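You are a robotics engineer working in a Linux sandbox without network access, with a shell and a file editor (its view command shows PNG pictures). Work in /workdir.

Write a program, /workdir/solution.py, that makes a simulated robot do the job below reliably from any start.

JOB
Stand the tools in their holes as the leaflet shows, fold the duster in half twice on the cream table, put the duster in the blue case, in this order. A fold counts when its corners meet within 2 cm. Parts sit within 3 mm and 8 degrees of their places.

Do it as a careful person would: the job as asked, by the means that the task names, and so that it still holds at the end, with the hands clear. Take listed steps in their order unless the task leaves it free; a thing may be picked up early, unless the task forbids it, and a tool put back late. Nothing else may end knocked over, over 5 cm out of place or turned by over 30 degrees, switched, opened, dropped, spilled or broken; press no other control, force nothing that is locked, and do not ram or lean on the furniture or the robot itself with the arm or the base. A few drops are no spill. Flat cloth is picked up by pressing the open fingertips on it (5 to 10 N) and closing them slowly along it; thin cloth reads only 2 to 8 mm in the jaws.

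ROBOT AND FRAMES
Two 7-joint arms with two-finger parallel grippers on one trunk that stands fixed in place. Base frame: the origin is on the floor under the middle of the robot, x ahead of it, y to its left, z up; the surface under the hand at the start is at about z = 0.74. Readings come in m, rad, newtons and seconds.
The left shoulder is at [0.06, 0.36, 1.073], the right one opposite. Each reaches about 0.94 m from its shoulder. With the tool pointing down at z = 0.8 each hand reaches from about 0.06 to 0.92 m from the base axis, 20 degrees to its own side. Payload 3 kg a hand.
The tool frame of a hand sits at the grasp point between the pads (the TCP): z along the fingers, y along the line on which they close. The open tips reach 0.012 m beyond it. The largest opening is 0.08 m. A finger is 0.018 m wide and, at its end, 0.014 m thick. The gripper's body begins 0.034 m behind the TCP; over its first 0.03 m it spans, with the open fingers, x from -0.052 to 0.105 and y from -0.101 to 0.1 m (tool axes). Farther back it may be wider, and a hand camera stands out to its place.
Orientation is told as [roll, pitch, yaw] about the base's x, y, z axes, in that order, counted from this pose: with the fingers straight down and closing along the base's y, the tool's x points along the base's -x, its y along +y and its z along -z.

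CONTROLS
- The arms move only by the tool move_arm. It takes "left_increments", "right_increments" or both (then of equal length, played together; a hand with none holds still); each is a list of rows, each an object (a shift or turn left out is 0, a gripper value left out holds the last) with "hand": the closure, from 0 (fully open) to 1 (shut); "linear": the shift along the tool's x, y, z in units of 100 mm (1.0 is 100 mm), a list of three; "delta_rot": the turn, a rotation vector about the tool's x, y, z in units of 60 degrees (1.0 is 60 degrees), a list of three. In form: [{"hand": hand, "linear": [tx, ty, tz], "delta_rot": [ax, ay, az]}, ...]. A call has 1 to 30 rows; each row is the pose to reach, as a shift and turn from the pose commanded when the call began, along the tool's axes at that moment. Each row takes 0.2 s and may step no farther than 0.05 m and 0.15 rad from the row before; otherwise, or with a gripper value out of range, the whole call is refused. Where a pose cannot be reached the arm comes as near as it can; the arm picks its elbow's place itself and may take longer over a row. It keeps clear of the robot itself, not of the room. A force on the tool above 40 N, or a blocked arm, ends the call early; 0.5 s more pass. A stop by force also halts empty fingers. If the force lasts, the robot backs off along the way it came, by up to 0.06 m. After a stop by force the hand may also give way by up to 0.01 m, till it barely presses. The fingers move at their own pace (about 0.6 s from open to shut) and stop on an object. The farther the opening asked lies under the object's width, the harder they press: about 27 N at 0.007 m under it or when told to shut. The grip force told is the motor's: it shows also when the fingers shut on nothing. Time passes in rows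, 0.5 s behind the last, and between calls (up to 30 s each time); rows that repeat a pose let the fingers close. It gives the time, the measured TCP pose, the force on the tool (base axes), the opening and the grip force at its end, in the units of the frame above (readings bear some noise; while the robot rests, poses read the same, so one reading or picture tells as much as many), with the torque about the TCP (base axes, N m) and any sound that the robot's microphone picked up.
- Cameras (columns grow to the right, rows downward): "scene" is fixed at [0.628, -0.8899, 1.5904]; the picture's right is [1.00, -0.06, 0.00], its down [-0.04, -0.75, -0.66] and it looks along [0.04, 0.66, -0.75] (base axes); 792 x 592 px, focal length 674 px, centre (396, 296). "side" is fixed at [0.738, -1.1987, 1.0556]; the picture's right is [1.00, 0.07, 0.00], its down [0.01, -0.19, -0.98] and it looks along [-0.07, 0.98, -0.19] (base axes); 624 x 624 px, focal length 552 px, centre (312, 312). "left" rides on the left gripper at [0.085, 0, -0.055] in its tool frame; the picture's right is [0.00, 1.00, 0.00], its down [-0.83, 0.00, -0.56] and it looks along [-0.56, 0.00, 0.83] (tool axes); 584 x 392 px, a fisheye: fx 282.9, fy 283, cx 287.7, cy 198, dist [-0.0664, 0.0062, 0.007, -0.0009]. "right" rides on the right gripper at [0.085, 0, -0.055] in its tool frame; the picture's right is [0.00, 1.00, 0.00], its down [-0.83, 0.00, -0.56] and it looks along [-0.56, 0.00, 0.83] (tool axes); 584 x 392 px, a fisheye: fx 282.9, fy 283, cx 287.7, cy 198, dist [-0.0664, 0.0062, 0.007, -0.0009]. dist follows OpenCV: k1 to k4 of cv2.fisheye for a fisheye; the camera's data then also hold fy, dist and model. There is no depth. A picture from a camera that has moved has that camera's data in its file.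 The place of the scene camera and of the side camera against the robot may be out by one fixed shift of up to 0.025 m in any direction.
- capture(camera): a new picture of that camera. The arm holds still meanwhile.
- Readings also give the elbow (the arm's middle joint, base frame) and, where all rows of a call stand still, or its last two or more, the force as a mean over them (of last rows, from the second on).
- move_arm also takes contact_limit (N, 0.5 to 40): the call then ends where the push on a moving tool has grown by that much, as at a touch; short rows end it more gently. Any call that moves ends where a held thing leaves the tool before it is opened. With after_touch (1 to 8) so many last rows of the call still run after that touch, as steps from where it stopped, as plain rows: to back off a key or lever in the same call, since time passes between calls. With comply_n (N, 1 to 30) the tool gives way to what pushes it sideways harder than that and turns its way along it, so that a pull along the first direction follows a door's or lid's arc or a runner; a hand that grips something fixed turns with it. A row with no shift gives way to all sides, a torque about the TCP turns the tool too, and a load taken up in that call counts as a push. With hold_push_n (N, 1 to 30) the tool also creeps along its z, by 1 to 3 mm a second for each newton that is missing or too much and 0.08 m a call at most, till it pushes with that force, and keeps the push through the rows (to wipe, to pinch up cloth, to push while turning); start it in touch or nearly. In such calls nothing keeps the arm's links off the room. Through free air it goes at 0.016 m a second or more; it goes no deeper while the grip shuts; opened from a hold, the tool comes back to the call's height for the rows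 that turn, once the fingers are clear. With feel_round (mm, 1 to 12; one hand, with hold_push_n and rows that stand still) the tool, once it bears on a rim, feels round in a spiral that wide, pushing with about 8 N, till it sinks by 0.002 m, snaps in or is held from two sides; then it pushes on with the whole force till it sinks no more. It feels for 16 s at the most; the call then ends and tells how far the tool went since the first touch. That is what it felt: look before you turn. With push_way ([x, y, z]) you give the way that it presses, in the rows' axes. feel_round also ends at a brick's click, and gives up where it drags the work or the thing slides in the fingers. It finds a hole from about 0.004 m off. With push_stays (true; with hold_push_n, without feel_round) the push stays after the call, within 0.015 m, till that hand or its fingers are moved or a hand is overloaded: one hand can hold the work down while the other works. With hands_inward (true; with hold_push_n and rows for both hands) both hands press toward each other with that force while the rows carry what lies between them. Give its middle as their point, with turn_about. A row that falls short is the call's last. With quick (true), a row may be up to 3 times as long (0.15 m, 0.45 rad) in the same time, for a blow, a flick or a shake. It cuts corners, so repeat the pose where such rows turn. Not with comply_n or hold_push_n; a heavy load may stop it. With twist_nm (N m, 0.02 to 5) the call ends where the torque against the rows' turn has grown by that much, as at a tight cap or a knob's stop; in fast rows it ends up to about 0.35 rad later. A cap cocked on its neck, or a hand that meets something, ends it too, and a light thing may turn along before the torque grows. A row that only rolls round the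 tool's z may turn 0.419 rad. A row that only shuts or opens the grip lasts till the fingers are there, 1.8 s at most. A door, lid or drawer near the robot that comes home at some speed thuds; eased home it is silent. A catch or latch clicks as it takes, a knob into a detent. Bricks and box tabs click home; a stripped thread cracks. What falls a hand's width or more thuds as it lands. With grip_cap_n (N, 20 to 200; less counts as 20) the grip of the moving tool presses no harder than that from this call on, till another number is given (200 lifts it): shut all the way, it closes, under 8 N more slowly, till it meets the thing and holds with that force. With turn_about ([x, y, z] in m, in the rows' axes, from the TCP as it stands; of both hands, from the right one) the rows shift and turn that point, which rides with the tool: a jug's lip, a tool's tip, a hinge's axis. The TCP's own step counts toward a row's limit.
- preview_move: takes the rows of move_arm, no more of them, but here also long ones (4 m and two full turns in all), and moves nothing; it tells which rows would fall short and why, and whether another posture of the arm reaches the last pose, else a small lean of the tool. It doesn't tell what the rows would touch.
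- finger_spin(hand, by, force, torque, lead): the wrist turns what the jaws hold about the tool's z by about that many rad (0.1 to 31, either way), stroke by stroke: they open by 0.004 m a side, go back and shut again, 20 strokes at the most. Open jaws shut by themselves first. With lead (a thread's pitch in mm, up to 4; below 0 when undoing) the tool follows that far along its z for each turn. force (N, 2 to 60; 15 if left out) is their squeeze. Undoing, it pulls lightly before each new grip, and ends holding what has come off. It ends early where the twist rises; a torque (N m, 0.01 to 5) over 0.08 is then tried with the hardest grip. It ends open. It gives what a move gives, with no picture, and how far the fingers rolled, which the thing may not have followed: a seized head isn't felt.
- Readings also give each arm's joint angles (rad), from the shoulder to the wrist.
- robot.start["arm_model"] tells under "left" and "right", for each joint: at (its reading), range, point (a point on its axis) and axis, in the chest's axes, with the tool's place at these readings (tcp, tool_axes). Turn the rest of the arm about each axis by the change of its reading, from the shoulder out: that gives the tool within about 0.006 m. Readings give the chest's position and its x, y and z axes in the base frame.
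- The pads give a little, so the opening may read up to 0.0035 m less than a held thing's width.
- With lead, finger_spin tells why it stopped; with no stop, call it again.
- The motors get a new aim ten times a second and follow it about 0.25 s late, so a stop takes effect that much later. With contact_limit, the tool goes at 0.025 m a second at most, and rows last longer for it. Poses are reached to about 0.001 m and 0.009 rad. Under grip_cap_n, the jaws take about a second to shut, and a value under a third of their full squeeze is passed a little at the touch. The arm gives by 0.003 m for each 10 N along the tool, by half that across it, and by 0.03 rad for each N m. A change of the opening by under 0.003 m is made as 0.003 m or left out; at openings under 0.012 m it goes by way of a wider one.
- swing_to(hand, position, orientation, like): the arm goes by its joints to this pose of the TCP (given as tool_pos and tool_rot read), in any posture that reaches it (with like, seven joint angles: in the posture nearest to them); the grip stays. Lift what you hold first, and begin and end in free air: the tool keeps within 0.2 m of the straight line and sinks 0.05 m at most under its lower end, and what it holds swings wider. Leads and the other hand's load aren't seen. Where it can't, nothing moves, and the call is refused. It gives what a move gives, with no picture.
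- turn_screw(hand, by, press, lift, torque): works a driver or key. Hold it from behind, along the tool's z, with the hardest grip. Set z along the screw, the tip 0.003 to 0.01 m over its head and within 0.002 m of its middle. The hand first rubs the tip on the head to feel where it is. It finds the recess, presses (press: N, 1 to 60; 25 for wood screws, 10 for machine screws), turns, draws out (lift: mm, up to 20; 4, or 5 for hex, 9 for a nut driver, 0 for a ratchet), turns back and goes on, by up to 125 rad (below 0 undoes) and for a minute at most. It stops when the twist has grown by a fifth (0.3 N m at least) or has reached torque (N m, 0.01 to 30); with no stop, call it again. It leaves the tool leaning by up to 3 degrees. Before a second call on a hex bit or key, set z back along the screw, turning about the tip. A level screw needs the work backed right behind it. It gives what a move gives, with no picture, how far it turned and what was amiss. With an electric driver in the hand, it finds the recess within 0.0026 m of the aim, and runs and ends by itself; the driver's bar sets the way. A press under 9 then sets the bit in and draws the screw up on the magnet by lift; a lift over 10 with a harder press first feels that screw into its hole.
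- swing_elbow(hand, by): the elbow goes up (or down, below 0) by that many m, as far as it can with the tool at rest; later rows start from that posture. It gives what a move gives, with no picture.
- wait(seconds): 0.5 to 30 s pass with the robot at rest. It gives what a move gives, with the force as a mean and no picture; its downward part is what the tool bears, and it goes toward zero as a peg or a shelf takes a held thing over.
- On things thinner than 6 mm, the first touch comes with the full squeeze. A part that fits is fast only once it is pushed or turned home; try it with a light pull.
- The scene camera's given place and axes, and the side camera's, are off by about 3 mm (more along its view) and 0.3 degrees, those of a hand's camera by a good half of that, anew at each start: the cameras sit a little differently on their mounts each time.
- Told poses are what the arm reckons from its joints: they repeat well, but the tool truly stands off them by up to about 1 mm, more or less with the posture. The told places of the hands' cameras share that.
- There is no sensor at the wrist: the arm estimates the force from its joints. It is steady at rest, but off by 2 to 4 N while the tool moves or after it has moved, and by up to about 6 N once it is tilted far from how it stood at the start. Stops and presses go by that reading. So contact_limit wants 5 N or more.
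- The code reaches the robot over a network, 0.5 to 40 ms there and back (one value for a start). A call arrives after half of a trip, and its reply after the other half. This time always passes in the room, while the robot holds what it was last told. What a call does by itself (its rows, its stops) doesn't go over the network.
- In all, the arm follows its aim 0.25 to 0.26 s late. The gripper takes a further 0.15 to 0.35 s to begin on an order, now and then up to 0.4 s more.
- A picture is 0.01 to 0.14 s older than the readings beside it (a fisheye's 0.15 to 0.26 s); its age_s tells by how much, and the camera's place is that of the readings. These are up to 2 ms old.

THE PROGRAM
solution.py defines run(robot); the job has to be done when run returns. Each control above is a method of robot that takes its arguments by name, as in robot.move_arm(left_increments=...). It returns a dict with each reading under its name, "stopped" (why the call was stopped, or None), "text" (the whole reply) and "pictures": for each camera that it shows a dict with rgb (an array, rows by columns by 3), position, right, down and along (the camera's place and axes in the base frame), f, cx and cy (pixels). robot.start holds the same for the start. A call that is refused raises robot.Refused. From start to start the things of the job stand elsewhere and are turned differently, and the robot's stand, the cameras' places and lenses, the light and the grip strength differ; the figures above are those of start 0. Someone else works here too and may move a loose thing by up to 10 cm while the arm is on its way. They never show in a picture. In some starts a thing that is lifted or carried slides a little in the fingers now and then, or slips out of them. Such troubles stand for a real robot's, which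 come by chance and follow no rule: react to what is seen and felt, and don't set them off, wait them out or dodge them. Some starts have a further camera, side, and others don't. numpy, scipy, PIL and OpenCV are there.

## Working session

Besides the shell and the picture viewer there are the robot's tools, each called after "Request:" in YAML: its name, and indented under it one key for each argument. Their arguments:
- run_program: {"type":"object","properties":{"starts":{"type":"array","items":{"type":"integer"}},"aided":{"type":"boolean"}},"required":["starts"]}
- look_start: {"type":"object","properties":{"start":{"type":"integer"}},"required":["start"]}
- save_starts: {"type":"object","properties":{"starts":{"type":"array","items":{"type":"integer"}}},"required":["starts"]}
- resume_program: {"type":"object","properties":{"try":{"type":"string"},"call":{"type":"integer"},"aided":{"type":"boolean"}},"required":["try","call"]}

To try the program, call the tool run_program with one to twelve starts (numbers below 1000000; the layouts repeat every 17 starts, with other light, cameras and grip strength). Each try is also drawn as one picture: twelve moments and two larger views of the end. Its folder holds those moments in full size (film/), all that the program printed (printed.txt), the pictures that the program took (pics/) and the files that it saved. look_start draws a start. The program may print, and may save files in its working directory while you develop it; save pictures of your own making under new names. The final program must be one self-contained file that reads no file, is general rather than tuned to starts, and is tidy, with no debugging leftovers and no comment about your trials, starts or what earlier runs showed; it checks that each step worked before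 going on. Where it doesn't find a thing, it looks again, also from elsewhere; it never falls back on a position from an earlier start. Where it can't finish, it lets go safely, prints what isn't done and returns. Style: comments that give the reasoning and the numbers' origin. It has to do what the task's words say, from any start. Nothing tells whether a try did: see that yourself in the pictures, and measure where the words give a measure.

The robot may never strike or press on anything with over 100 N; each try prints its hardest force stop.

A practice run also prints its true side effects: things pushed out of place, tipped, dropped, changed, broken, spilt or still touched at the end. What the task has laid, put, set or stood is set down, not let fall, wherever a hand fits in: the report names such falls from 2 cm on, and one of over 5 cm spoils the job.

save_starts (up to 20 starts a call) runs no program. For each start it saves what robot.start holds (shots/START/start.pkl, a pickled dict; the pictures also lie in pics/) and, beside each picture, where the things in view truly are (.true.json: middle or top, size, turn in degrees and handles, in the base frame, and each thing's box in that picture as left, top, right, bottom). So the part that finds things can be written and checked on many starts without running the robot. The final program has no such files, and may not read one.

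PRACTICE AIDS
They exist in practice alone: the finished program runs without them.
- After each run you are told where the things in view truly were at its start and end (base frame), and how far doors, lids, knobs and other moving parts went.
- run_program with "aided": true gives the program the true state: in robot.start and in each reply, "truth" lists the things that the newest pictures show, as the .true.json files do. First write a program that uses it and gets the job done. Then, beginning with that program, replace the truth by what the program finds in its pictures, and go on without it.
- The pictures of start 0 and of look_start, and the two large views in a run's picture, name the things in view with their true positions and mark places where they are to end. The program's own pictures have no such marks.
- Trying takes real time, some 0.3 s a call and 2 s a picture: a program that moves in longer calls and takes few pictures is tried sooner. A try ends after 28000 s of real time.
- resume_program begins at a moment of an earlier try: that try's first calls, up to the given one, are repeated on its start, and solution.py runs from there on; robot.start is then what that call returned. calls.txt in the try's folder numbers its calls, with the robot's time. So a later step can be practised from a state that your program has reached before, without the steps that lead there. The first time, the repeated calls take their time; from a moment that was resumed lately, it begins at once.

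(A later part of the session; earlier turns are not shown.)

```bash
cd /workdir; cat src/10_motion.py src/20_view.py src/25_table.py
```

```text
import pickle  #DEV
import itertools

import cv2
import numpy as np
from scipy import ndimage, optimize
from scipy.spatial.transform import Rotation

_log = open('log.txt', 'w')  #DEV
np.set_printoptions(precision=4, suppress=True, linewidth=200)  #DEV
def log(*a): _log.write(' '.join(str(x) for x in a) + '\n'); _log.flush()  #DEV

# ----------------------------------------------------------------------------
# Geometry. Lengths are in m, angles in degrees, points in the base frame.
# ----------------------------------------------------------------------------

UP = np.array([0.0, 0.0, 1.0])
TABLE_Z = 0.74                                  # from the task
TOOL_DOWN = np.diag([-1.0, 1.0, -1.0])          # the tool's axes at [0, 0, 0]
SHOULDER = {'left': np.array([0.06, 0.36, 1.073]),
            'right': np.array([0.06, -0.36, 1.073])}
HAND_CAMERA = np.array([0.085, 0.0, -0.055])    # in the tool frame
MAX_OPENING = 0.08
TIP = 0.012                                     # fingertips beyond the TCP


class Setback(Exception):
    """A step did not work; the caller looks again and repeats it."""


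def unit(v):
    v = np.asarray(v, float)
    return v / max(np.linalg.norm(v), 1e-12)


def at(p, z):
    """The point over or under p at height z."""
    return np.array([p[0], p[1], z])


def level(v):
    return at(v, 0.0)


def span(a, b):
    """Distance seen from above."""
    return float(np.hypot(a[0] - b[0], a[1] - b[1]))


def heading(angle):
    return np.array([np.cos(np.radians(angle)), np.sin(np.radians(angle)), 0.0])


def azimuth(v):
    return float(np.degrees(np.arctan2(v[1], v[0])))


def wrap(angle, about=0.0, period=360.0):
    return (angle - about + period / 2) % period - period / 2 + about


def turn(axis, angle):
    return Rotation.from_rotvec(np.asarray(axis, float) * np.radians(angle)).as_matrix()


def angle_between(A, B):
    return float(np.degrees(Rotation.from_matrix(A.T @ B).magnitude()))


def pose(yaw, lean=0.0, roll=0.0):
    """Fingers down with the camera looking towards yaw; then leant so that they point
    that way (about the line on which they close), and rolled so that they point to the left."""
    return turn(heading(yaw), roll) @ turn(heading(yaw - 90), lean) @ turn(UP, yaw) @ TOOL_DOWN


def split(R):
    """The inverse of pose: the lean as a rotation vector in degrees, and the yaw."""
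    axis = np.cross(-UP, R[:, 2])
    lean = np.degrees(np.arctan2(np.linalg.norm(axis), -R[2, 2]))
    upright = turn(unit(axis), -lean) @ R
    return unit(axis) * lean, azimuth(-upright[:, 0])


# ----------------------------------------------------------------------------
# Moving the arms
# ----------------------------------------------------------------------------

class Arm:
    """One arm. Moves are planned from the measured pose, so that what a stop or
    a push has left between the commanded and the true pose does not add up."""

    def __init__(self, robot, side):
        self.robot, self.side, self.shoulder = robot, side, SHOULDER[side]
        self.mirror = 1 if side == 'right' else -1      # the left arm is the right one's mirror image
        self.other = None

    def read(self, reply):
        side = self.side
        self.p = np.array(reply[side + '_tool_pos'])
        self.R = Rotation.from_euler('xyz', reply[side + '_tool_rot']).as_matrix() @ TOOL_DOWN
        self.width = reply[side + '_width']
        self.force = np.array(reply[side + '_ft_force'])
        self.joints = np.array(reply[side + '_joint angles'])
        self.stopped = reply['stopped']
        self.text = reply['text']
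        self.time = reply['time']  #DEV
        self.elbow = np.array(reply[side + '_elbow'])  #DEV

    def note(self, reply):
        self.read(reply)
        self.other.read(reply)

    def bearing(self, p):
        return azimuth(np.asarray(p) - self.shoulder)

    def wrist_turn(self, yaw, p):
        """The yaw against the arm's own direction. By arm_model the last joint
        allows -119 to 209 degrees of it; the angle is wrapped in the gap."""
        return wrap(self.mirror * (yaw - self.bearing(p)), 45.0)

    def yaw_free(self, yaw, p):
        return -100.0 <= self.wrist_turn(yaw, p) <= 190.0

    def stretch(self, p, R):
        """The wrist's distance from the shoulder. By arm_model the wrist lies 0.207 m
        behind the TCP and 0.088 m beside it, and the elbow allows 0.212 to 0.719 m."""
        d = np.asarray(p) - 0.207 * R[:, 2] - self.shoulder
        along = d @ R[:, 2]
        return np.hypot(along, np.linalg.norm(d - along * R[:, 2]) - 0.088)

    def reaches(self, p, R):
        return 0.23 < self.stretch(p, R) < 0.704      # with some reserve at both ends

    def leant(self, p, R):
        """R, leant away from the shoulder or towards it as little as it takes to reach p."""
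        axis = np.cross(heading(self.bearing(p)), UP) * (1 if self.stretch(p, R) > 0.5 else -1)
        for lean in range(61):
            if self.reaches(p, turn(axis, lean) @ R):
                break
        return turn(axis, lean) @ R

    def leg(self, start, goal, step, count=1):
        """Rows (place, axes, opening) from one pose to the next. Lean and yaw are
        blended apart, so the wrist never turns through the gap in its range."""
        (p0, R0), (p1, R1, opening) = start[:2], goal
        p1 = p0 if p1 is None else np.asarray(p1, float)
        R1 = R0 if R1 is None else R1
        (lean0, yaw0), (lean1, yaw1) = split(R0), split(R1)
        spin = wrap(yaw1 - yaw0)
        if abs(spin) > 20:
            spin = (self.mirror * (self.wrist_turn(yaw1, p1) - self.wrist_turn(yaw0, p0))
                    + wrap(self.bearing(p1) - self.bearing(p0)))
        # A row may turn by 8.6 degrees and shift by 0.05 m at most.
        count = max(count, int(np.ceil(np.linalg.norm(p1 - p0) / step)),
                    int(np.ceil((abs(spin) + np.linalg.norm(lean1 - lean0)) / 8.0)))
        rows = []
        for s in np.arange(1, count + 1) / count:
            lean = Rotation.from_rotvec(lean0 + s * (lean1 - lean0), degrees=True).as_matrix()
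            rows.append((p0 + s * (p1 - p0), lean @ pose(yaw0 + s * spin), opening))
        return rows

    def plan(self, goals, step):
        rows = [(self.p, self.R)]
        for goal in goals:
            rows += self.leg(rows[-1], goal[:3], step, goal[3])
        return rows[1:]

    def increments(self, rows, start):
        p0, R0 = start[:2]
        out = []
        for p, R, opening in rows:
            row = {'linear': (R0.T @ (p - p0) / 0.1).tolist(),
                   'delta_rot': (Rotation.from_matrix(R0.T @ R).as_rotvec(degrees=True) / 60).tolist()}
            if opening is not None:
                row['hand'] = float(np.clip(1 - opening / MAX_OPENING, 0, 1))
            out.append(row)
        return out

    def go(self, *goals, step=0.045, **options):
        """Through the goals in turn (see to); a Setback unless the last is reached."""
        if not play({self: self.plan(goals, step)}, **options):
            raise Setback(f'the {self.side} arm did not get where it should')

    def attempt(self, *goals, step=0.045, **options):
        """The same for moves that may end at a touch: True if they ran through."""
        return play({self: self.plan(goals, step)}, **options)

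    def swing(self, p, R):
        """By the joints, into the plain posture with the elbow up."""
        like = [np.radians(self.mirror * self.bearing(p)), 0.3, 0, 2.2, 0, 0.7,
                -np.radians(self.wrist_turn(split(R)[1], p))]
        angles = Rotation.from_matrix(R @ TOOL_DOWN).as_euler('xyz')
        try:
            self.note(self.robot.swing_to(hand=self.side, position=[float(x) for x in p],
                                          orientation=[float(x) for x in angles],
                                          like=[float(x) for x in like]))
        except self.robot.Refused as refusal:
            raise Setback(f'the {self.side} arm cannot swing: {refusal}')
        log(f'[{self.time:.0f}] swing', self.side, self.p, self.joints, self.stopped)  #DEV

    def unwind(self):
        """The arm picks its posture row by row, and over many moves it may wind itself up."""
        if abs(self.joints[2]) > 0.7 or abs(self.joints[4]) > 0.7:
            self.swing(self.p, self.R)

    def raise_elbow(self):
        """The arm picks its elbow's place itself and lets it sag to the side over time."""
        try:
            self.note(self.robot.swing_elbow(hand=self.side, by=0.3))
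        except self.robot.Refused:
            pass    # it is as high as it gets

    def wait(self, seconds):
        self.note(self.robot.wait(seconds=seconds))

    def picture(self):
        """A hand camera's picture is up to 0.26 s old, so the arm settles first."""
        self.wait(0.5)
        reply = self.robot.capture(camera=self.side)
        dev_note(self, reply)  #DEV
        return reply['pictures'][self.side]


def to(p=None, R=None, opening=None, rows=1):
    """A goal: place, axes and opening (None keeps each), in at least so many rows."""
    return p, R, opening, rows


def play(plans, **options):
    """Sends rows of one or both arms, 30 to a call. True if all were reached."""
    arms = list(plans)
    count = len(plans[arms[0]])
    starts = {arm: (arm.p, arm.R) for arm in arms}
    for first in range(0, count, 30):
        parts = {arm: plans[arm][first:first + 30] for arm in arms}
        rows = {arm.side + '_increments': arm.increments(parts[arm], starts[arm]) for arm in arms}
        try:
            arms[0].note(arms[0].robot.move_arm(**rows, **options))
        except arms[0].robot.Refused as refusal:
            raise Setback(f'a move was refused: {refusal}')
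        starts = {arm: parts[arm][-1] for arm in arms}
        for arm in arms:
            off = np.linalg.norm(arm.p - starts[arm][0])
            short = off > 0.012 or angle_between(arm.R, starts[arm][1]) > 6
            if (short and not options) or (arm.stopped and 'contact_limit' not in options): log(f'[{arm.time:.0f}] !', arm.side, 'p', arm.p, 'off', arm.p - starts[arm][0], 'ang %.1f' % angle_between(arm.R, starts[arm][1]), 'q', arm.joints, 'F', arm.force, ' '.join(l for l in arm.text.split('\n') if 'short' in l)[:200] if not arm.stopped else arm.stopped[:160])  #DEV
            if arm.stopped or (short and 'hold_push_n' not in options):
                return False
    return True


def together(goals, step=0.045, **options):
    """Both arms through their goals, leg by leg in step. True if all were reached."""
    plans = {arm: [(arm.p, arm.R)] for arm in goals}
    for legs in zip(*goals.values()):
        legs = dict(zip(goals, legs))
        count = max(len(arm.leg(plans[arm][-1], g[:3], step, g[3])) for arm, g in legs.items())
        for arm, g in legs.items():
            plans[arm] += arm.leg(plans[arm][-1], g[:3], step, count)
    return play({arm: rows[1:] for arm, rows in plans.items()}, **options)


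TRUTH = {}  #DEV
def dev_note(arm, reply):  #DEV
    T = {t['name']: t for t in reply.get('truth', [])}; TRUTH.update(T)  #DEV
    dev_note.n = getattr(dev_note, 'n', 0) + 1  #DEV
    pickle.dump((reply['pictures'][arm.side], T, arm.p, arm.R), open('p%03d.pkl' % dev_note.n, 'wb'))  #DEV
dev_note.n = 0  #DEV


# ----------------------------------------------------------------------------
# Pictures
# ----------------------------------------------------------------------------

# Colours as measured in hand-camera pictures: ln(red/green) and ln(blue/green)
# against the table's, which cancels cast and shading, and ln(brightness) against
# the table's. Each is (lowest, highest, softness of these bounds).
ANY = (-9, 9, 1)
COLOURS = {
    'table': ((-0.03, 0.04, 0.02), (-0.07, 0.06, 0.03), (-0.7, 9, 0.1)),
    'paper': ((-0.03, 0.0, 0.015), (0.065, 0.11, 0.015), (-0.35, 9, 0.1)),
    'yellow': ((0.06, 0.32, 0.04), (-3, -0.56, 0.07), ANY),
    'brass': ((0.07, 0.27, 0.04), (-0.85, -0.44, 0.06), (-1.1, 9, 0.2)),
    'wood': ((0.19, 0.32, 0.03), (-0.6, -0.33, 0.05), ANY),
    'block': ((0.11, 0.2, 0.02), (-0.36, -0.2, 0.04), (-0.9, 9, 0.2)),
    'steel': ((-0.03, 0.16, 0.04), (-0.3, 0.03, 0.06), (-1.0, 9, 0.2)),
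    'dark': ((-0.06, 0.08, 0.04), (-0.08, 0.16, 0.06), (-2.2, -1.1, 0.15)),
    'red': ((0.7, 9, 0.15), (-0.6, 0.5, 0.1), ANY),
    'green': ((-9, -0.55, 0.12), (-1.2, -0.25, 0.1), ANY),
    'blue': ((-1.2, -0.2, 0.04), (0.33, 9, 0.05), ANY),
    'foam': ((-0.13, 0.02, 0.03), (0.08, 0.26, 0.04), (-9, -0.6, 0.12)),
}


class View:
    """A picture of a hand's camera (a fisheye), with the camera's place."""

    def __init__(self, picture, opening=MAX_OPENING, mount=np.zeros(6), tint=None):
        self.picture = picture
        self.rgb = picture['rgb'].astype(np.float32)
        self.correct(mount)
        self.clear = self._clear_of_hand(opening)
        smooth = cv2.GaussianBlur(self.rgb, (0, 0), 0.7) + 4    # the 4 tames grain in the dark
        self.ln = np.log(smooth)
        ratio, brightness = self.ln[..., [0, 2]] - self.ln[..., [1]], smooth.mean(-1)
        clear = self.clear > 0
        if tint is None:    # in a view from high up most of what is bright is the table
            tint = np.median(ratio[clear & (brightness > 0.7 * np.percentile(brightness[clear], 95))], 0)
        self.tint, ratio = tint, ratio - tint
        # The exposure changes from picture to picture; the table is the yardstick.
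        table = clear & (abs(ratio[..., 0]) < 0.04) & (abs(ratio[..., 1]) < 0.08)
        white = np.percentile(brightness[table], 80) if table.sum() > 1500 else 0
        white = max(white, np.percentile(brightness[clear], 80))
        self.features = ratio[..., 0], ratio[..., 1], np.log(brightness / white)
        self._maps = {}

    def _clear_of_hand(self, opening):
        """1 where neither the fingers, the palm nor the lens's black rim show."""
        rows, columns = self.rgb.shape[:2]
        ray = self.ray(np.dstack(np.meshgrid(np.arange(columns), np.arange(rows)))) @ self.axes
        tilt = np.radians(34)   # the camera looks this far from the tool's z towards the fingers
        inward = ray[..., 1] * np.cos(tilt) + ray[..., 2] * np.sin(tilt)
        ahead = ray[..., 2] * np.cos(tilt) - ray[..., 1] * np.sin(tilt)
        hidden = ray[..., 2] < np.cos(np.radians(60))
        for face in (0.011, 0.0, -0.011):
            length = (HAND_CAMERA[0] - face) / np.maximum(inward, 1e-6)
            out, z = abs(length * ray[..., 0]) - opening / 2, HAND_CAMERA[2] + length * ahead
            hidden |= (z < TIP + 0.003) & (out > -0.004) & (out < 0.02 + 0.7 * (TIP - z))
        return (~hidden & (z > -0.023)).astype(np.float32)

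    def colour(self, name):
        """Per pixel, from 0 to 1, how well it fits one of COLOURS."""
        if name not in self._maps:
            beyond = sum((np.maximum(np.maximum(low - f, f - high), 0) / soft) ** 2
                         for f, (low, high, soft) in zip(self.features, COLOURS[name]))
            self._maps[name] = (np.exp(-beyond / 2) * self.clear).astype(np.float32)
        return self._maps[name]

    def correct(self, mount):
        """Applies the mount's error: a shift (m) and a turn (rad) in the camera's axes."""
        axes = np.array([self.picture[k] for k in ('right', 'down', 'along')], float).T
        self.position = np.asarray(self.picture['position'], float) + axes @ mount[:3]
        self.axes = axes @ Rotation.from_rotvec(mount[3:]).as_matrix()

    def _bend(self, angle):
        k, a2 = self.picture['dist'], angle * angle
        return angle * (1 + a2 * (k[0] + a2 * (k[1] + a2 * (k[2] + a2 * k[3]))))

    def pixel(self, points):
        c = self.picture
        d = (np.asarray(points, float) - self.position) @ self.axes
        r = np.hypot(d[..., 0], d[..., 1]) + 1e-12
        scale = self._bend(np.minimum(np.arctan2(r, d[..., 2]), 1.4)) / r
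        return np.stack([c['cx'] + c['f'] * scale * d[..., 0],
                         c['cy'] + c['fy'] * scale * d[..., 1]], -1)

    def ray(self, pixels):
        c = self.picture
        xy = (np.asarray(pixels, float) - [c['cx'], c['cy']]) / [c['f'], c['fy']]
        r = np.linalg.norm(xy, axis=-1, keepdims=True) + 1e-12
        table = np.linspace(0, 1.4, 200)
        angle = np.interp(r, self._bend(table), table)
        return np.concatenate([xy / r * np.sin(angle), np.cos(angle)], -1) @ self.axes.T

    def on_plane(self, pixels, z):
        ray = self.ray(pixels)
        return self.position + ray * ((z - self.position[2]) / ray[..., 2])[..., None]

    def sample(self, image, pixels):
        """Bilinear values of an image of the picture's size, 0 outside it."""
        flat = np.asarray(pixels, np.float32).reshape(-1, 2)
        rows = np.resize(flat, (-(-len(flat) // 1024), 1024, 2))    # remap limits a side's length
        values = cv2.remap(image, rows, None, cv2.INTER_LINEAR)
        return values.reshape(-1, *image.shape[2:])[:len(flat)].reshape(
            np.shape(pixels)[:-1] + image.shape[2:])

    def read(self, image, points):
        return self.sample(image, self.pixel(points))


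# ----------------------------------------------------------------------------
# The table
# ----------------------------------------------------------------------------

class Table:
    """A frame at the table's corner nearest the robot, where both arms reach:
    u runs along the front edge (on the right arm's side), v along the near end."""

    def __init__(self, corner, yaw):
        self.corner, self.yaw = level(corner), yaw
        self.U, self.V = heading(yaw), heading(yaw + 90)

    def point(self, u, v, z=TABLE_Z):
        u, v = np.asarray(u, float)[..., None], np.asarray(v, float)[..., None]
        return self.corner + u * self.U + v * self.V + z * UP

    def uv(self, p):
        return (np.asarray(p, float)[..., :2] - self.corner[:2]) @ np.array([self.U[:2], self.V[:2]]).T

    def grid(self, u_range, v_range, step, z=TABLE_Z):
        return self.point(*np.meshgrid(np.arange(*u_range, step), np.arange(*v_range, step), indexing='ij'), z)


def largest_patch(mask):
    labels, count = ndimage.label(mask)
    return labels == 1 + np.argmax(np.bincount(labels.ravel())[1:]) if count else np.zeros_like(mask, bool)


def find_table(view):
    """The two edges that meet nearest the robot, roughly; None if they do not show."""
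    places = Table([0, 0], 0).grid((0, 1.2), (-0.9, 0.6), 0.005)
    # The floor has much the same hue, but at most 0.7 of the brightness.
    top = (view.read(view.colour('table'), places) > 0.8) & (view.read(view.features[2], places) > -0.3)
    top = ndimage.binary_opening(top)
    if top.sum() < 3000:
        return None
    bins, best = np.arange(-1.5, 1.5, 0.004), (0.0, None)
    for yaw in np.arange(-89.0, 0.0):
        # With the true yaw, the count of the top's points jumps at each of the edges.
        counts = [np.histogram(c, bins)[0].astype(float) for c in Table([0, 0], yaw).uv(places[top]).T]
        rises = [ndimage.gaussian_filter1d(c, 1.5, order=1) * (np.cumsum(c) < 0.08 * c.sum()) for c in counts]
        score = rises[0].max() * rises[1].max()
        if score > best[0]:
            best = score, Table(Table([0, 0], yaw).point(*(bins[r.argmax()] + 0.002 for r in rises)), yaw)
    return best[1]


def fit_table(views, table):
    """The same edges to a millimetre, where the top's colour ends; None if they do not show."""
    across, along = np.arange(-0.02, 0.02, 0.0005), np.arange(0.03, 0.5, 0.005)
    edges = [], []
    for view in views:
        shade = view.features[2] + 3 * np.minimum(view.features[0], 0)  # the floor is darker and greener
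        for k, edge in enumerate(edges):
            places = table.point(*np.meshgrid(across, along)[::1 - 2 * k])
            rise = ndimage.gaussian_filter1d(view.read(shade, places), 2, axis=1, order=1)
            peak = rise.argmax(1)
            inner = places[np.arange(len(peak)), np.minimum(peak + 10, len(across) - 1)]
            good = (view.read(view.colour('table'), inner) > 0.5) & (view.read(view.clear, places).min(1) > 0.9)
            edge.extend(places[np.arange(len(peak)), peak][good & (rise.max(1) > 0.015)])
    if min(len(edge) for edge in edges) < 12:
        return None

    def misfit(x):
        return np.concatenate([Table(x, x[2]).uv(edge)[:, k] for k, edge in enumerate(edges)]) * 1000

    x = optimize.least_squares(misfit, [*table.corner[:2], table.yaw], loss='cauchy', x_scale=[0.001, 0.001, 0.3]).x
    return Table(x, x[2]) if np.median(abs(misfit(x))) < 2 else None


class Leaflet:
    """A board 0.42 m wide that slants back by 27 degrees to a height of 0.265 m.
    x runs along its foot from the end near the robot, y back from that foot."""
    SLANT = np.radians(27)

    def __init__(self, corner, yaw):
        self.frame = Table(corner, yaw)

    def distance(self, points):
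        x, y = np.moveaxis(self.frame.uv(points), -1, 0)
        z = points[..., 2] - TABLE_Z
        return np.max([-x, x - 0.42, z * np.sin(self.SLANT) - y * np.cos(self.SLANT), z - 0.265], axis=0)


def find_leaflet(views, table):
    """By its white margin along the foot and up the near end; None if it does not show."""
    along, up = np.arange(0.02, 0.3, 0.03), np.arange(0.02, 0.2, 0.02)
    corners = table.grid((0.1, 0.5), (0.25, 0.55), 0.004, 0.0).reshape(-1, 1, 3)
    best = (0.6, None)
    for yaw in table.yaw + np.arange(-16, 17, 2):
        frame, score = Table([0, 0], yaw), 0
        for inward in (0.005, -0.005):
            x, height = np.r_[along, inward + 0 * up], np.r_[inward + 0 * along, up]
            points = corners + frame.point(x, height * np.tan(Leaflet.SLANT)) + height[:, None] * UP
            pixels = [view.pixel(points) for view in views]
            paper = sum(view.sample(view.colour('paper'), px) for view, px in zip(views, pixels))
            seen = sum(view.sample(view.clear, px) for view, px in zip(views, pixels))
            score = score + np.sign(inward) * (paper / np.maximum(seen, 1)).mean(1)
        if score.max() > best[0]:
            best = score.max(), Leaflet(corners[score.argmax(), 0], yaw)
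    log('leaflet', best[0], best[1] and (table.uv(best[1].frame.corner), best[1].frame.yaw))  #DEV
    return best[1]
```

```bash
cd /workdir; cat src/30_things.py src/40_bench.py
```

```text
# ----------------------------------------------------------------------------
# The case and the tools
# ----------------------------------------------------------------------------

# The case, measured in pictures: x runs along its foam strip from the widest
# hole to the narrowest, y from the plain end wall towards the strip.
CASE_HALF = (0.096, 0.120)
RIM_Z, FLOOR_Z = TABLE_Z + 0.026, TABLE_Z + 0.004
STRIP_FROM = 0.069
INSIDE_Y = -0.023                               # middle of the free floor
HOLE_Y, HOLE_FLOOR_Z = 0.093, TABLE_Z + 0.006
HOLE_X = np.array([-0.0757, -0.0386, -0.0054, 0.0247, 0.0518, 0.0778])
HOLE_RADIUS = np.array([0.0124, 0.0104, 0.0082, 0.0068, 0.0054, 0.0038])


class Case:
    def __init__(self, x, y, yaw):
        self.centre, self.yaw = np.array([x, y, 0.0]), yaw

    def point(self, x, y, z=RIM_Z):
        x, y = np.asarray(x, float)[..., None], np.asarray(y, float)[..., None]
        return self.centre + x * heading(self.yaw) + y * heading(self.yaw + 90) + z * UP

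    def holes(self):
        return self.point(HOLE_X, HOLE_Y)

    def seat(self, tool):
        """The foot of the tool when it stands in its hole."""
        return self.point(HOLE_X[tool.hole], HOLE_Y, HOLE_FLOOR_Z)

    def standing(self):
        return [(tool, self.seat(tool)) for tool in TOOLS]


def find_case(view, places, yaws):
    """The case among the places (a grid, rows by columns by 3) and yaws, and its score
    from 0 to 1: blue rim and floor, a dark strip, and nothing of these round it."""
    x, y = (m.ravel() for m in np.meshgrid(np.arange(-0.108, 0.109, 0.008), np.arange(-0.132, 0.133, 0.008)))
    outside = (abs(x) > CASE_HALF[0]) | (abs(y) > CASE_HALF[1])
    strip = ~outside & (y > STRIP_FROM)
    floor = ~outside & ~strip
    blue, foam, duster = (view.read(view.colour(c), at(places[0, 0], RIM_Z) + places - places[0, 0])
                          for c in ('blue', 'foam', 'yellow'))
    steps = np.array([places[1, 0] - places[0, 0], places[0, 1] - places[0, 0]])[:, :2]
    half = int(0.175 / np.linalg.norm(steps[0])) + 1
    best = (-9.0, None)
    for yaw in yaws:
        cells = np.round(Case(0, 0, yaw).point(x, y)[:, :2] @ np.linalg.inv(steps)).astype(int) + half
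        score = 0
        for image, part, weight in ((blue + 0.7 * duster, floor, 0.5), (foam, strip, 0.5), (blue + foam, outside, -0.5)):
            kernel = np.zeros((2 * half + 1,) * 2, np.float32)
            np.add.at(kernel, tuple(cells[part].T), weight / part.sum())
            score = score + cv2.filter2D(image, -1, kernel, borderType=cv2.BORDER_CONSTANT)
        k = np.unravel_index(score.argmax(), score.shape)
        if score[k] > best[0]:
            best = float(score[k]), Case(*places[k][:2], yaw)
    return best[::-1]


def fit_case(view, case):
    """The case's place to a millimetre, by its outer edge in a view from over its middle."""
    along = np.linspace(-0.85, 0.85, 30)
    sides = [(along * CASE_HALF[0], s * CASE_HALF[1] + 0 * along, 0, s) for s in (-1, 1)]
    sides += [(s * CASE_HALF[0] + 0 * along, along * CASE_HALF[1], s, 0) for s in (-1, 1)]
    part = np.maximum(view.colour('blue'), view.colour('foam'))
    blueness = cv2.GaussianBlur(np.clip(view.features[1] - view.features[0], 0, 0.5), (0, 0), 0.7)

    def contrast(x, image, width):
        c = Case(*x)
        return np.array([np.mean(view.read(image, c.point(px - width * nx, py - width * ny))
                                 - view.read(image, c.point(px + width * nx, py + width * ny)))
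                         for px, py, nx, ny in sides])

    x = np.array([*case.centre[:2], case.yaw])
    for image, widths in ((part, (0.003, 0.008, 0.016)), (blueness, (0.001, 0.002))):
        start = x + np.vstack([np.zeros(3), np.diag([widths[1], widths[1], 300 * widths[1]])])
        x = optimize.minimize(lambda x: -sum(contrast(x, image, w).sum() for w in widths), x, method='Nelder-Mead',
                              options={'initial_simplex': start, 'xatol': 0.0002, 'fatol': 0.001}).x
    return Case(*x), float(np.sort(contrast(x, part, 0.004))[1:].mean())


def ring(count):
    a = np.arange(count) * 2 * np.pi / count
    return np.stack([np.cos(a), np.sin(a), 0 * a], -1)


def square_grid(half, step):
    steps = np.arange(-round(half / step), round(half / step) + 1) * step
    return np.stack(np.meshgrid(steps, steps, [0.0]), -1).reshape(-1, 3)


def find_holes(view, case, which, reach=0.008):
    """Middles of the empty holes that show within reach of their places on case.
    They are searched for as a row, so that none is taken for its neighbour."""
    shade = cv2.GaussianBlur(np.log(view.rgb.mean(-1) + 6), (0, 0), 0.6)
    outward, shifts = ring(32), square_grid(reach, 0.0007)

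    def darkness(middles, radius):
        rim = middles[..., None, :]
        step = (view.read(shade, rim + outward * (radius + 0.001))
                - view.read(shade, rim + outward * (radius - 0.001)))
        return np.clip(step, -0.25, 0.25).mean(-1)      # a hole is 0.3 to 1 darker in ln

    middle, best = case.holes()[which].mean(0), (-1.0, None)
    for twist in (0, -1.5, 1.5, -3, 3):
        holes = middle + (case.holes() - middle) @ turn(UP, twist).T
        score = sum(darkness(holes[k] + shifts, HOLE_RADIUS[k]) for k in which)
        if score.max() > best[0]:
            best = score.max(), holes + shifts[score.argmax()]
    found = {}
    for k in which:
        near = best[1][k] + square_grid(0.0015, 0.0003)
        score = darkness(near, HOLE_RADIUS[k])
        if score.max() < 0.17:
            continue
        # The steepest rise along each spoke lies on the rim; a circle is fitted to these.
        spoke = HOLE_RADIUS[k] + np.arange(-0.002, 0.002, 0.0001)
        guess = near[score > score.max() - 0.01].mean(0)
        profile = view.read(shade, guess + outward[:, None] * spoke[:, None])
        rim = spoke[ndimage.gaussian_filter1d(profile, 3, axis=1, order=1).argmax(1)]
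        fit = optimize.least_squares(lambda c: (outward[:, :2] @ c[:2] + c[2] - rim) * 1000,
                                     [0, 0, HOLE_RADIUS[k]], loss='cauchy', f_scale=0.2).x
        found[k] = guess + level(fit)
    return found


def calibrate(sightings, case):
    """The hand camera's mounting error and the case's place, from the holes as
    seen with the hand turned different ways: sightings are (view, holes found)."""
    seen = [(view, list(holes), view.pixel(list(holes.values()))) for view, holes in sightings]

    def misfit(x):
        holes, out = Case(*x[6:]).holes(), [x[:3] / 0.002, x[3:6] / 0.003]  # spreads from the task
        for view, which, pixels in seen:
            view.correct(x[:6])
            out.append((view.pixel(holes[which]) - pixels).ravel() / 0.4)
        return np.concatenate(out)

    x = optimize.least_squares(misfit, [0] * 6 + [*case.centre[:2], case.yaw],
                               x_scale=[0.001] * 8 + [0.3], loss='soft_l1').x
    log('mount', np.round(x[:3] * 1000, 1), np.round(np.degrees(x[3:6]), 2), 'rms %.2f' % np.std(misfit(x)[6:] * .4), [len(s[1]) for s in seen])  #DEV
    return x[:6], Case(*x[6:])


class Tool:
    """A turned part. bands: (colour, height, radius, height, radius) in mm from the foot.
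    grips: heights of the TCP over the foot (mm) at which the pads lie on straight sides."""

    def __init__(self, name, hole, grips, bands):
        self.name, self.hole, self.grips = name, hole, np.array(grips) / 1000
        self.height = bands[-1][3] / 1000
        self.z = np.arange(0.00025, self.height, 0.0005)
        band = np.searchsorted([b[3] / 1000 for b in bands], self.z)
        self.r = np.array([np.interp(z * 1000, bands[k][1::2], bands[k][2::2]) / 1000
                           for z, k in zip(self.z, band)])
        self.colour = np.array([bands[k][0] for k in band])
        self.opening = 2 * self.r.max() + 0.012     # 6 mm of play a side while the fingers pass it

    def width_at(self, rise):
        """What the pads meet: they reach from 12 mm below the TCP to 5 mm above it."""
        return 2 * self.r[(self.z > rise - TIP) & (self.z < rise + 0.005)].max(initial=0.0)


# In the leaflet's order, which fills the holes from the widest to the narrowest.
# The shapes are measured in close pictures.
TOOLS = [
    Tool('oiler', 0, (45, 48), [('yellow', 0, 11.5, 44, 11.5), ('yellow', 44, 11.5, 49.5, 5.5),
                                ('red', 49.5, 5.5, 57, 5.5), ('red', 57, 5.5, 76, 1)]),
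    Tool('drill chuck', 1, (27, 31, 35, 40, 45), [('dark', 0, 9.4, 23, 9.4), ('steel', 23, 9.6, 41.5, 9.6),
                                                  ('dark', 41.5, 9.3, 52, 3)]),
    Tool('brass arbor', 2, (27, 31, 35, 40, 45), [('brass', 0, 7.5, 41, 7.5), ('brass', 41, 3.5, 54, 3.5)]),
    Tool('chip brush', 3, (51, 56, 61), [('wood', 0, 6, 52, 6), ('steel', 52, 6.2, 64, 6.2),
                                         ('dark', 64, 5.7, 82, 7.2)]),
    Tool('marking crayon', 4, (40, 45, 50, 56), [('green', 0, 4.7, 60, 4.7), ('green', 60, 4.7, 70, 1.5)]),
    Tool('tommy bar', 5, (35, 39, 58), [('steel', 0, 3.2, 49, 3.2), ('red', 49, 5.5, 55, 7),
                                        ('red', 55, 7, 61, 7), ('red', 61, 7, 64, 4.5)]),
]
BLOCK_Z, BLOCK_FLOOR_Z = TABLE_Z + 0.018, TABLE_Z + 0.006   # the wooden block: top, floor of its holes


def cross_section(view, points, axes):
    """At points on a tool's axis: the unit vectors towards the camera and sideways, both
    square to the axis, and the tangent of the angle between the axis and the line of sight."""
    sight = view.position - points
    along = (sight * axes).sum(-1, keepdims=True)
    toward = sight - along * axes
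    distance = np.linalg.norm(toward, axis=-1, keepdims=True) + 1e-9
    return toward / distance, np.cross(toward / distance, axes), (distance / (abs(along) + 1e-9))[..., 0]


def likeness(views, tool, feet, axes=UP, every=0.004, margin=0.004, lowest=0.024):
    """For each of the feet (n by 3), from 0 to 1, how well the views show the tool there:
    its bands' colours down its middle, and others beside it. The lowest part is left
    out, since it may stand in a hole."""
    picks = np.searchsorted(tool.z, np.arange(tool.height - 0.002, lowest, -every))[::-1]
    z, r, colours = tool.z[picks], tool.r[picks], tool.colour[picks]
    # A band shows only in a view so slanting that nothing above it overhangs it.
    overhang = np.array([np.max((tool.r[k:] - tool.r[k]) / (tool.z[k:] - tool.z[k] + 1e-4)) for k in picks])
    # Steel mirrors what is round it and wood looks like the block, so they count for little.
    weight = np.where(np.isin(colours, ('steel', 'wood')), 0.15, 1.0)
    total, seen = np.zeros(len(feet)), np.zeros(len(feet))
    for view in views:
        toward, aside, slant = cross_section(view, feet + tool.height / 2 * axes, axes)
        for k in range(len(picks)):
            middle, fits = feet + z[k] * axes, view.colour(colours[k])
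            front = view.pixel(middle + 0.8 * r[k] * toward)
            beside = [view.read(fits, middle + s * (tool.r.max() + margin) * aside) for s in (-1, 1)]
            w = weight[k] * view.sample(view.clear, front) * (slant > overhang[k])
            total += w * view.sample(fits, front) * (1 - 0.5 * sum(beside) * weight[k])
            seen += w
    # A place that hardly shows in the views is not to score well on a few pixels.
    return total / np.maximum(seen, 0.6 * len(views) * weight.sum())


def outline_fit(views, tool, feet, axes=UP, lowest=0.014):
    """For each of the feet, how sharply the colour changes across the tool's two sides."""
    picks = np.arange(np.searchsorted(tool.z, lowest), len(tool.z), 3)
    middles = feet[:, None] + tool.z[picks, None] * np.reshape(axes, (-1, 1, 3))
    total = np.zeros(len(feet))
    for view in views:
        aside = cross_section(view, feet + tool.height / 2 * axes, axes)[1][:, None]
        for side in (-aside, aside):
            inner, outer = (view.pixel(middles + (tool.r[picks, None] + d) * side) for d in (-0.0008, 0.0008))
            change = np.linalg.norm(view.sample(view.ln, inner) - view.sample(view.ln, outer), axis=-1)
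            total += (np.minimum(change, 0.8) * view.sample(view.clear, outer)).mean(1)
    return total / (2 * len(views))


def shows_seated(view, tool, seat):
    """From 0 to 1, how well the part just over the strip, where every tool is light
    against the dark foam, shows the tool's colour."""
    picks = np.flatnonzero((tool.z > 0.027) & (tool.z < 0.039))
    middles = seat + square_grid(0.003, 0.001)[:, None] + tool.z[picks, None] * UP
    front = middles + 0.8 * tool.r[picks, None] * cross_section(view, middles, UP)[0]
    return float(view.read(view.colour(tool.colour[picks[0]]), front).mean(1).max())


def pin_down(views, tool, near):
    """The foot of the tool that stands near that place, from close views of two sides."""
    def best(feet):
        return feet[(outline_fit(views, tool, feet) + 0.5 * likeness(views, tool, feet, UP, 0.002, 0.002)).argmax()]

    foot = best(at(near, TABLE_Z + 0.003) + square_grid(0.015, 0.001))
    around = at(foot, BLOCK_Z) + (tool.r[0] + 0.005) * ring(24)
    in_block = sum(view.read(view.colour('block') - view.colour('table'), around).sum() for view in views) > 0
    return best(at(foot, BLOCK_FLOOR_Z if in_block else TABLE_Z) + square_grid(0.003, 0.00025))


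def find_tools(views, tools, places, ruled_out):
    """{tool: foot} for those of the tools that stand on one of the places (n by 3), but not
    at a (tool, place) of ruled_out. The surest is placed first and keeps the others off."""
    feet = places * [1, 1, 0] + (TABLE_Z + 0.003) * UP
    scores = {tool: likeness(views, tool, feet) for tool in tools}
    for tool, place in ruled_out:
        if tool in scores:
            scores[tool][np.linalg.norm((feet - place)[:, :2], axis=1) < 0.012] *= 0.7
    found = {}
    while scores:
        tool = max(scores, key=lambda t: scores[t].max())
        score = scores.pop(tool)
        log('  coarse', tool.name, feet[score.argmax()], '%.2f' % score.max(), 'next %.2f' % score[np.linalg.norm(feet - feet[score.argmax()], axis=1) > .02].max())  #DEV
        if score.max() < 0.4:
            break
        found[tool] = feet[score.argmax()]
        for other in scores.values():
            other[np.linalg.norm(feet - found[tool], axis=1) < 0.018] = 0
    return found


# ----------------------------------------------------------------------------
# The workplace: both arms and what is known of the table and the case
# ----------------------------------------------------------------------------

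TRAVEL_Z = 0.90     # with the TCP here, an empty hand clears the tallest tool (top at 0.83)
WALL_V = 0.635      # the table is this deep and stands against the wall
# The box that the task gives for the hand is mostly air. Its parts as pictures show them, in
# the tool frame, as (lowest x, highest x, half width, z at which each begins): the palm, its
# thicker back, a small box behind it and the camera.
HAND_PARTS = ((-0.025, 0.025, 0.101, -0.034), (-0.034, 0.034, 0.101, -0.058),
              (-0.054, 0.0, 0.035, -0.04), (0.0, 0.104, 0.02, -0.036))
HULL = np.vstack([[(x, y, z) for *xs, half, front in HAND_PARTS for x in np.linspace(*xs, 3)
                   for y in np.linspace(-half, half, 7) for z in (front, -0.07, -0.10)],
                  *(0.06 * ring(12) - back * UP for back in (0.15, 0.2, 0.25))])     # the wrist


class Bench:
    def __init__(self, robot):
        self.robot = robot
        self.left, self.right = Arm(robot, 'left'), Arm(robot, 'right')
        self.left.other, self.right.other = self.right, self.left
        self.left.note(robot.start)
        self.mount = {'left': np.zeros(6), 'right': np.zeros(6)}
        self.tint = {'left': None, 'right': None}
        self.table = self.case = self.leaflet = None

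    def view(self, arm):
        picture = arm.picture()
        view = View(picture, arm.width, self.mount[arm.side], self.tint[arm.side])
        self.tint[arm.side] = view.tint
        return view

    def room(self, p, R):
        """The hand's distance from the tall things: the leaflet and the wall."""
        if self.leaflet is None:
            return 1.0
        points = p + HULL @ R.T
        return min(self.leaflet.distance(points).min(), WALL_V - self.table.uv(points)[:, 1].max())

    def travel(self, arm, p, R, opening=None, over=TRAVEL_Z):
        """Up, across and down, so that the hand passes over everything on the table.
        If it would brush the leaflet or the wall, it does its turning further in front."""
        z = max(over, min(arm.p[2], p[2]))
        up = [to(at(arm.p, z))] if arm.p[2] < z - 0.01 else []
        down = [to(at(p, z), R, opening)] if p[2] < z - 0.01 else []
        routes = [up + down + [to(p, R, opening)]]
        if self.leaflet is not None:
            front = self.table.point(0.12, 0.25, z)
            routes.append(up + [to(front), to(front, R)] + down + [to(p, R, opening)])
        routes = [[to(q, arm.leant(q, S), w) for q, S, w in arm.plan(goals, 0.045)] for goals in routes]
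        try:
            arm.go(*max(routes, key=lambda goals: min(0.005, *(self.room(*goal[:2]) for goal in goals))), step=0.046)
        except Setback:
            if arm.stopped:
                raise
            # The arm picks its elbow's place itself and may have wound itself up.
            arm.swing(at(p, z + 0.05), R)
            arm.go(to(p, R, opening))

    def look(self, camera, yaw, lean=-18.0):
        """A view with the right hand's camera at the given place. At a lean of -18 it
        looks nearly straight down, with the fingers out of the picture's middle."""
        arm, R = self.right, pose(yaw, lean)
        for _ in range(3):
            R = arm.leant(camera - R @ HAND_CAMERA, pose(yaw, lean))
        self.travel(arm, camera - R @ HAND_CAMERA, R)
        return self.view(arm)

    def park_left(self):
        """In front of its own shoulder, out of the other arm's way and its pictures."""
        arm = self.left
        arm.go(to(at(arm.p, max(arm.p[2], 1.0))), to(arm.shoulder + [0.36, -0.06, 0.06], pose(-10)))

    def survey(self):
        """Finds the table's corner from high over the space that both arms reach."""
        self.park_left()
        for camera in ([0.44, -0.22, 1.25], [0.50, -0.10, 1.20], [0.40, -0.34, 1.30]):
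            self.tint['right'] = None
            view = self.look(np.array(camera), 45)
            rough = find_table(view)
            self.table = rough and fit_table([view], rough)
            if self.table:
                return view
        raise Setback('the table was not found')

    def find_case(self, view=None):
        """Looks for the case all over the table, then measures it from over its middle."""
        table = self.table
        for u, v in ((0.25, 0.10), (0.40, 0.05), (0.10, 0.05)):
            view = view or self.look(table.point(u, v, 1.2), table.yaw + 90)
            case, score = find_case(view, table.grid((-0.1, 0.8), (-0.1, 0.7), 0.004), np.arange(0, 360, 4))
            log('case', case.centre, case.yaw, score)  #DEV
            if score > 0.5 and self.measure_case(case):
                return
            view = None
        raise Setback('the blue case was not found')

    def measure_case(self, case):
        yaw = self.right.bearing(case.centre) + 20
        case, contrast = fit_case(self.look(at(case.centre, 1.02), yaw), case)
        log('case fit', case.centre, '%.1f %.2f' % (case.yaw, contrast), TRUTH.get('blue case', {}).get('centre'), TRUTH.get('blue case', {}).get('yaw'))  #DEV
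        if contrast > 0.55:
            self.case = case
        return contrast > 0.55

    def calibrate(self):
        """The holes leave 1 mm of play, less than the camera's mounting error; seen
        with the hand turned three ways they give that error."""
        arm, sightings = self.right, []
        middle = self.case.holes().mean(0)
        yaws = sorted((self.case.yaw + 90 * k for k in range(4)), key=lambda a: arm.wrist_turn(a, middle))
        for yaw in [a for a in yaws if arm.yaw_free(a, middle)][:3]:
            view = self.look(at(middle, 0.95), yaw)
            holes = find_holes(view, self.case, list(range(len(TOOLS))))
            if len(holes) >= 4:
                sightings.append((view, holes))
        if len(sightings) < 3:
            raise Setback('the holes of the case did not show')
        self.mount['right'], self.case = calibrate(sightings, self.case)
```

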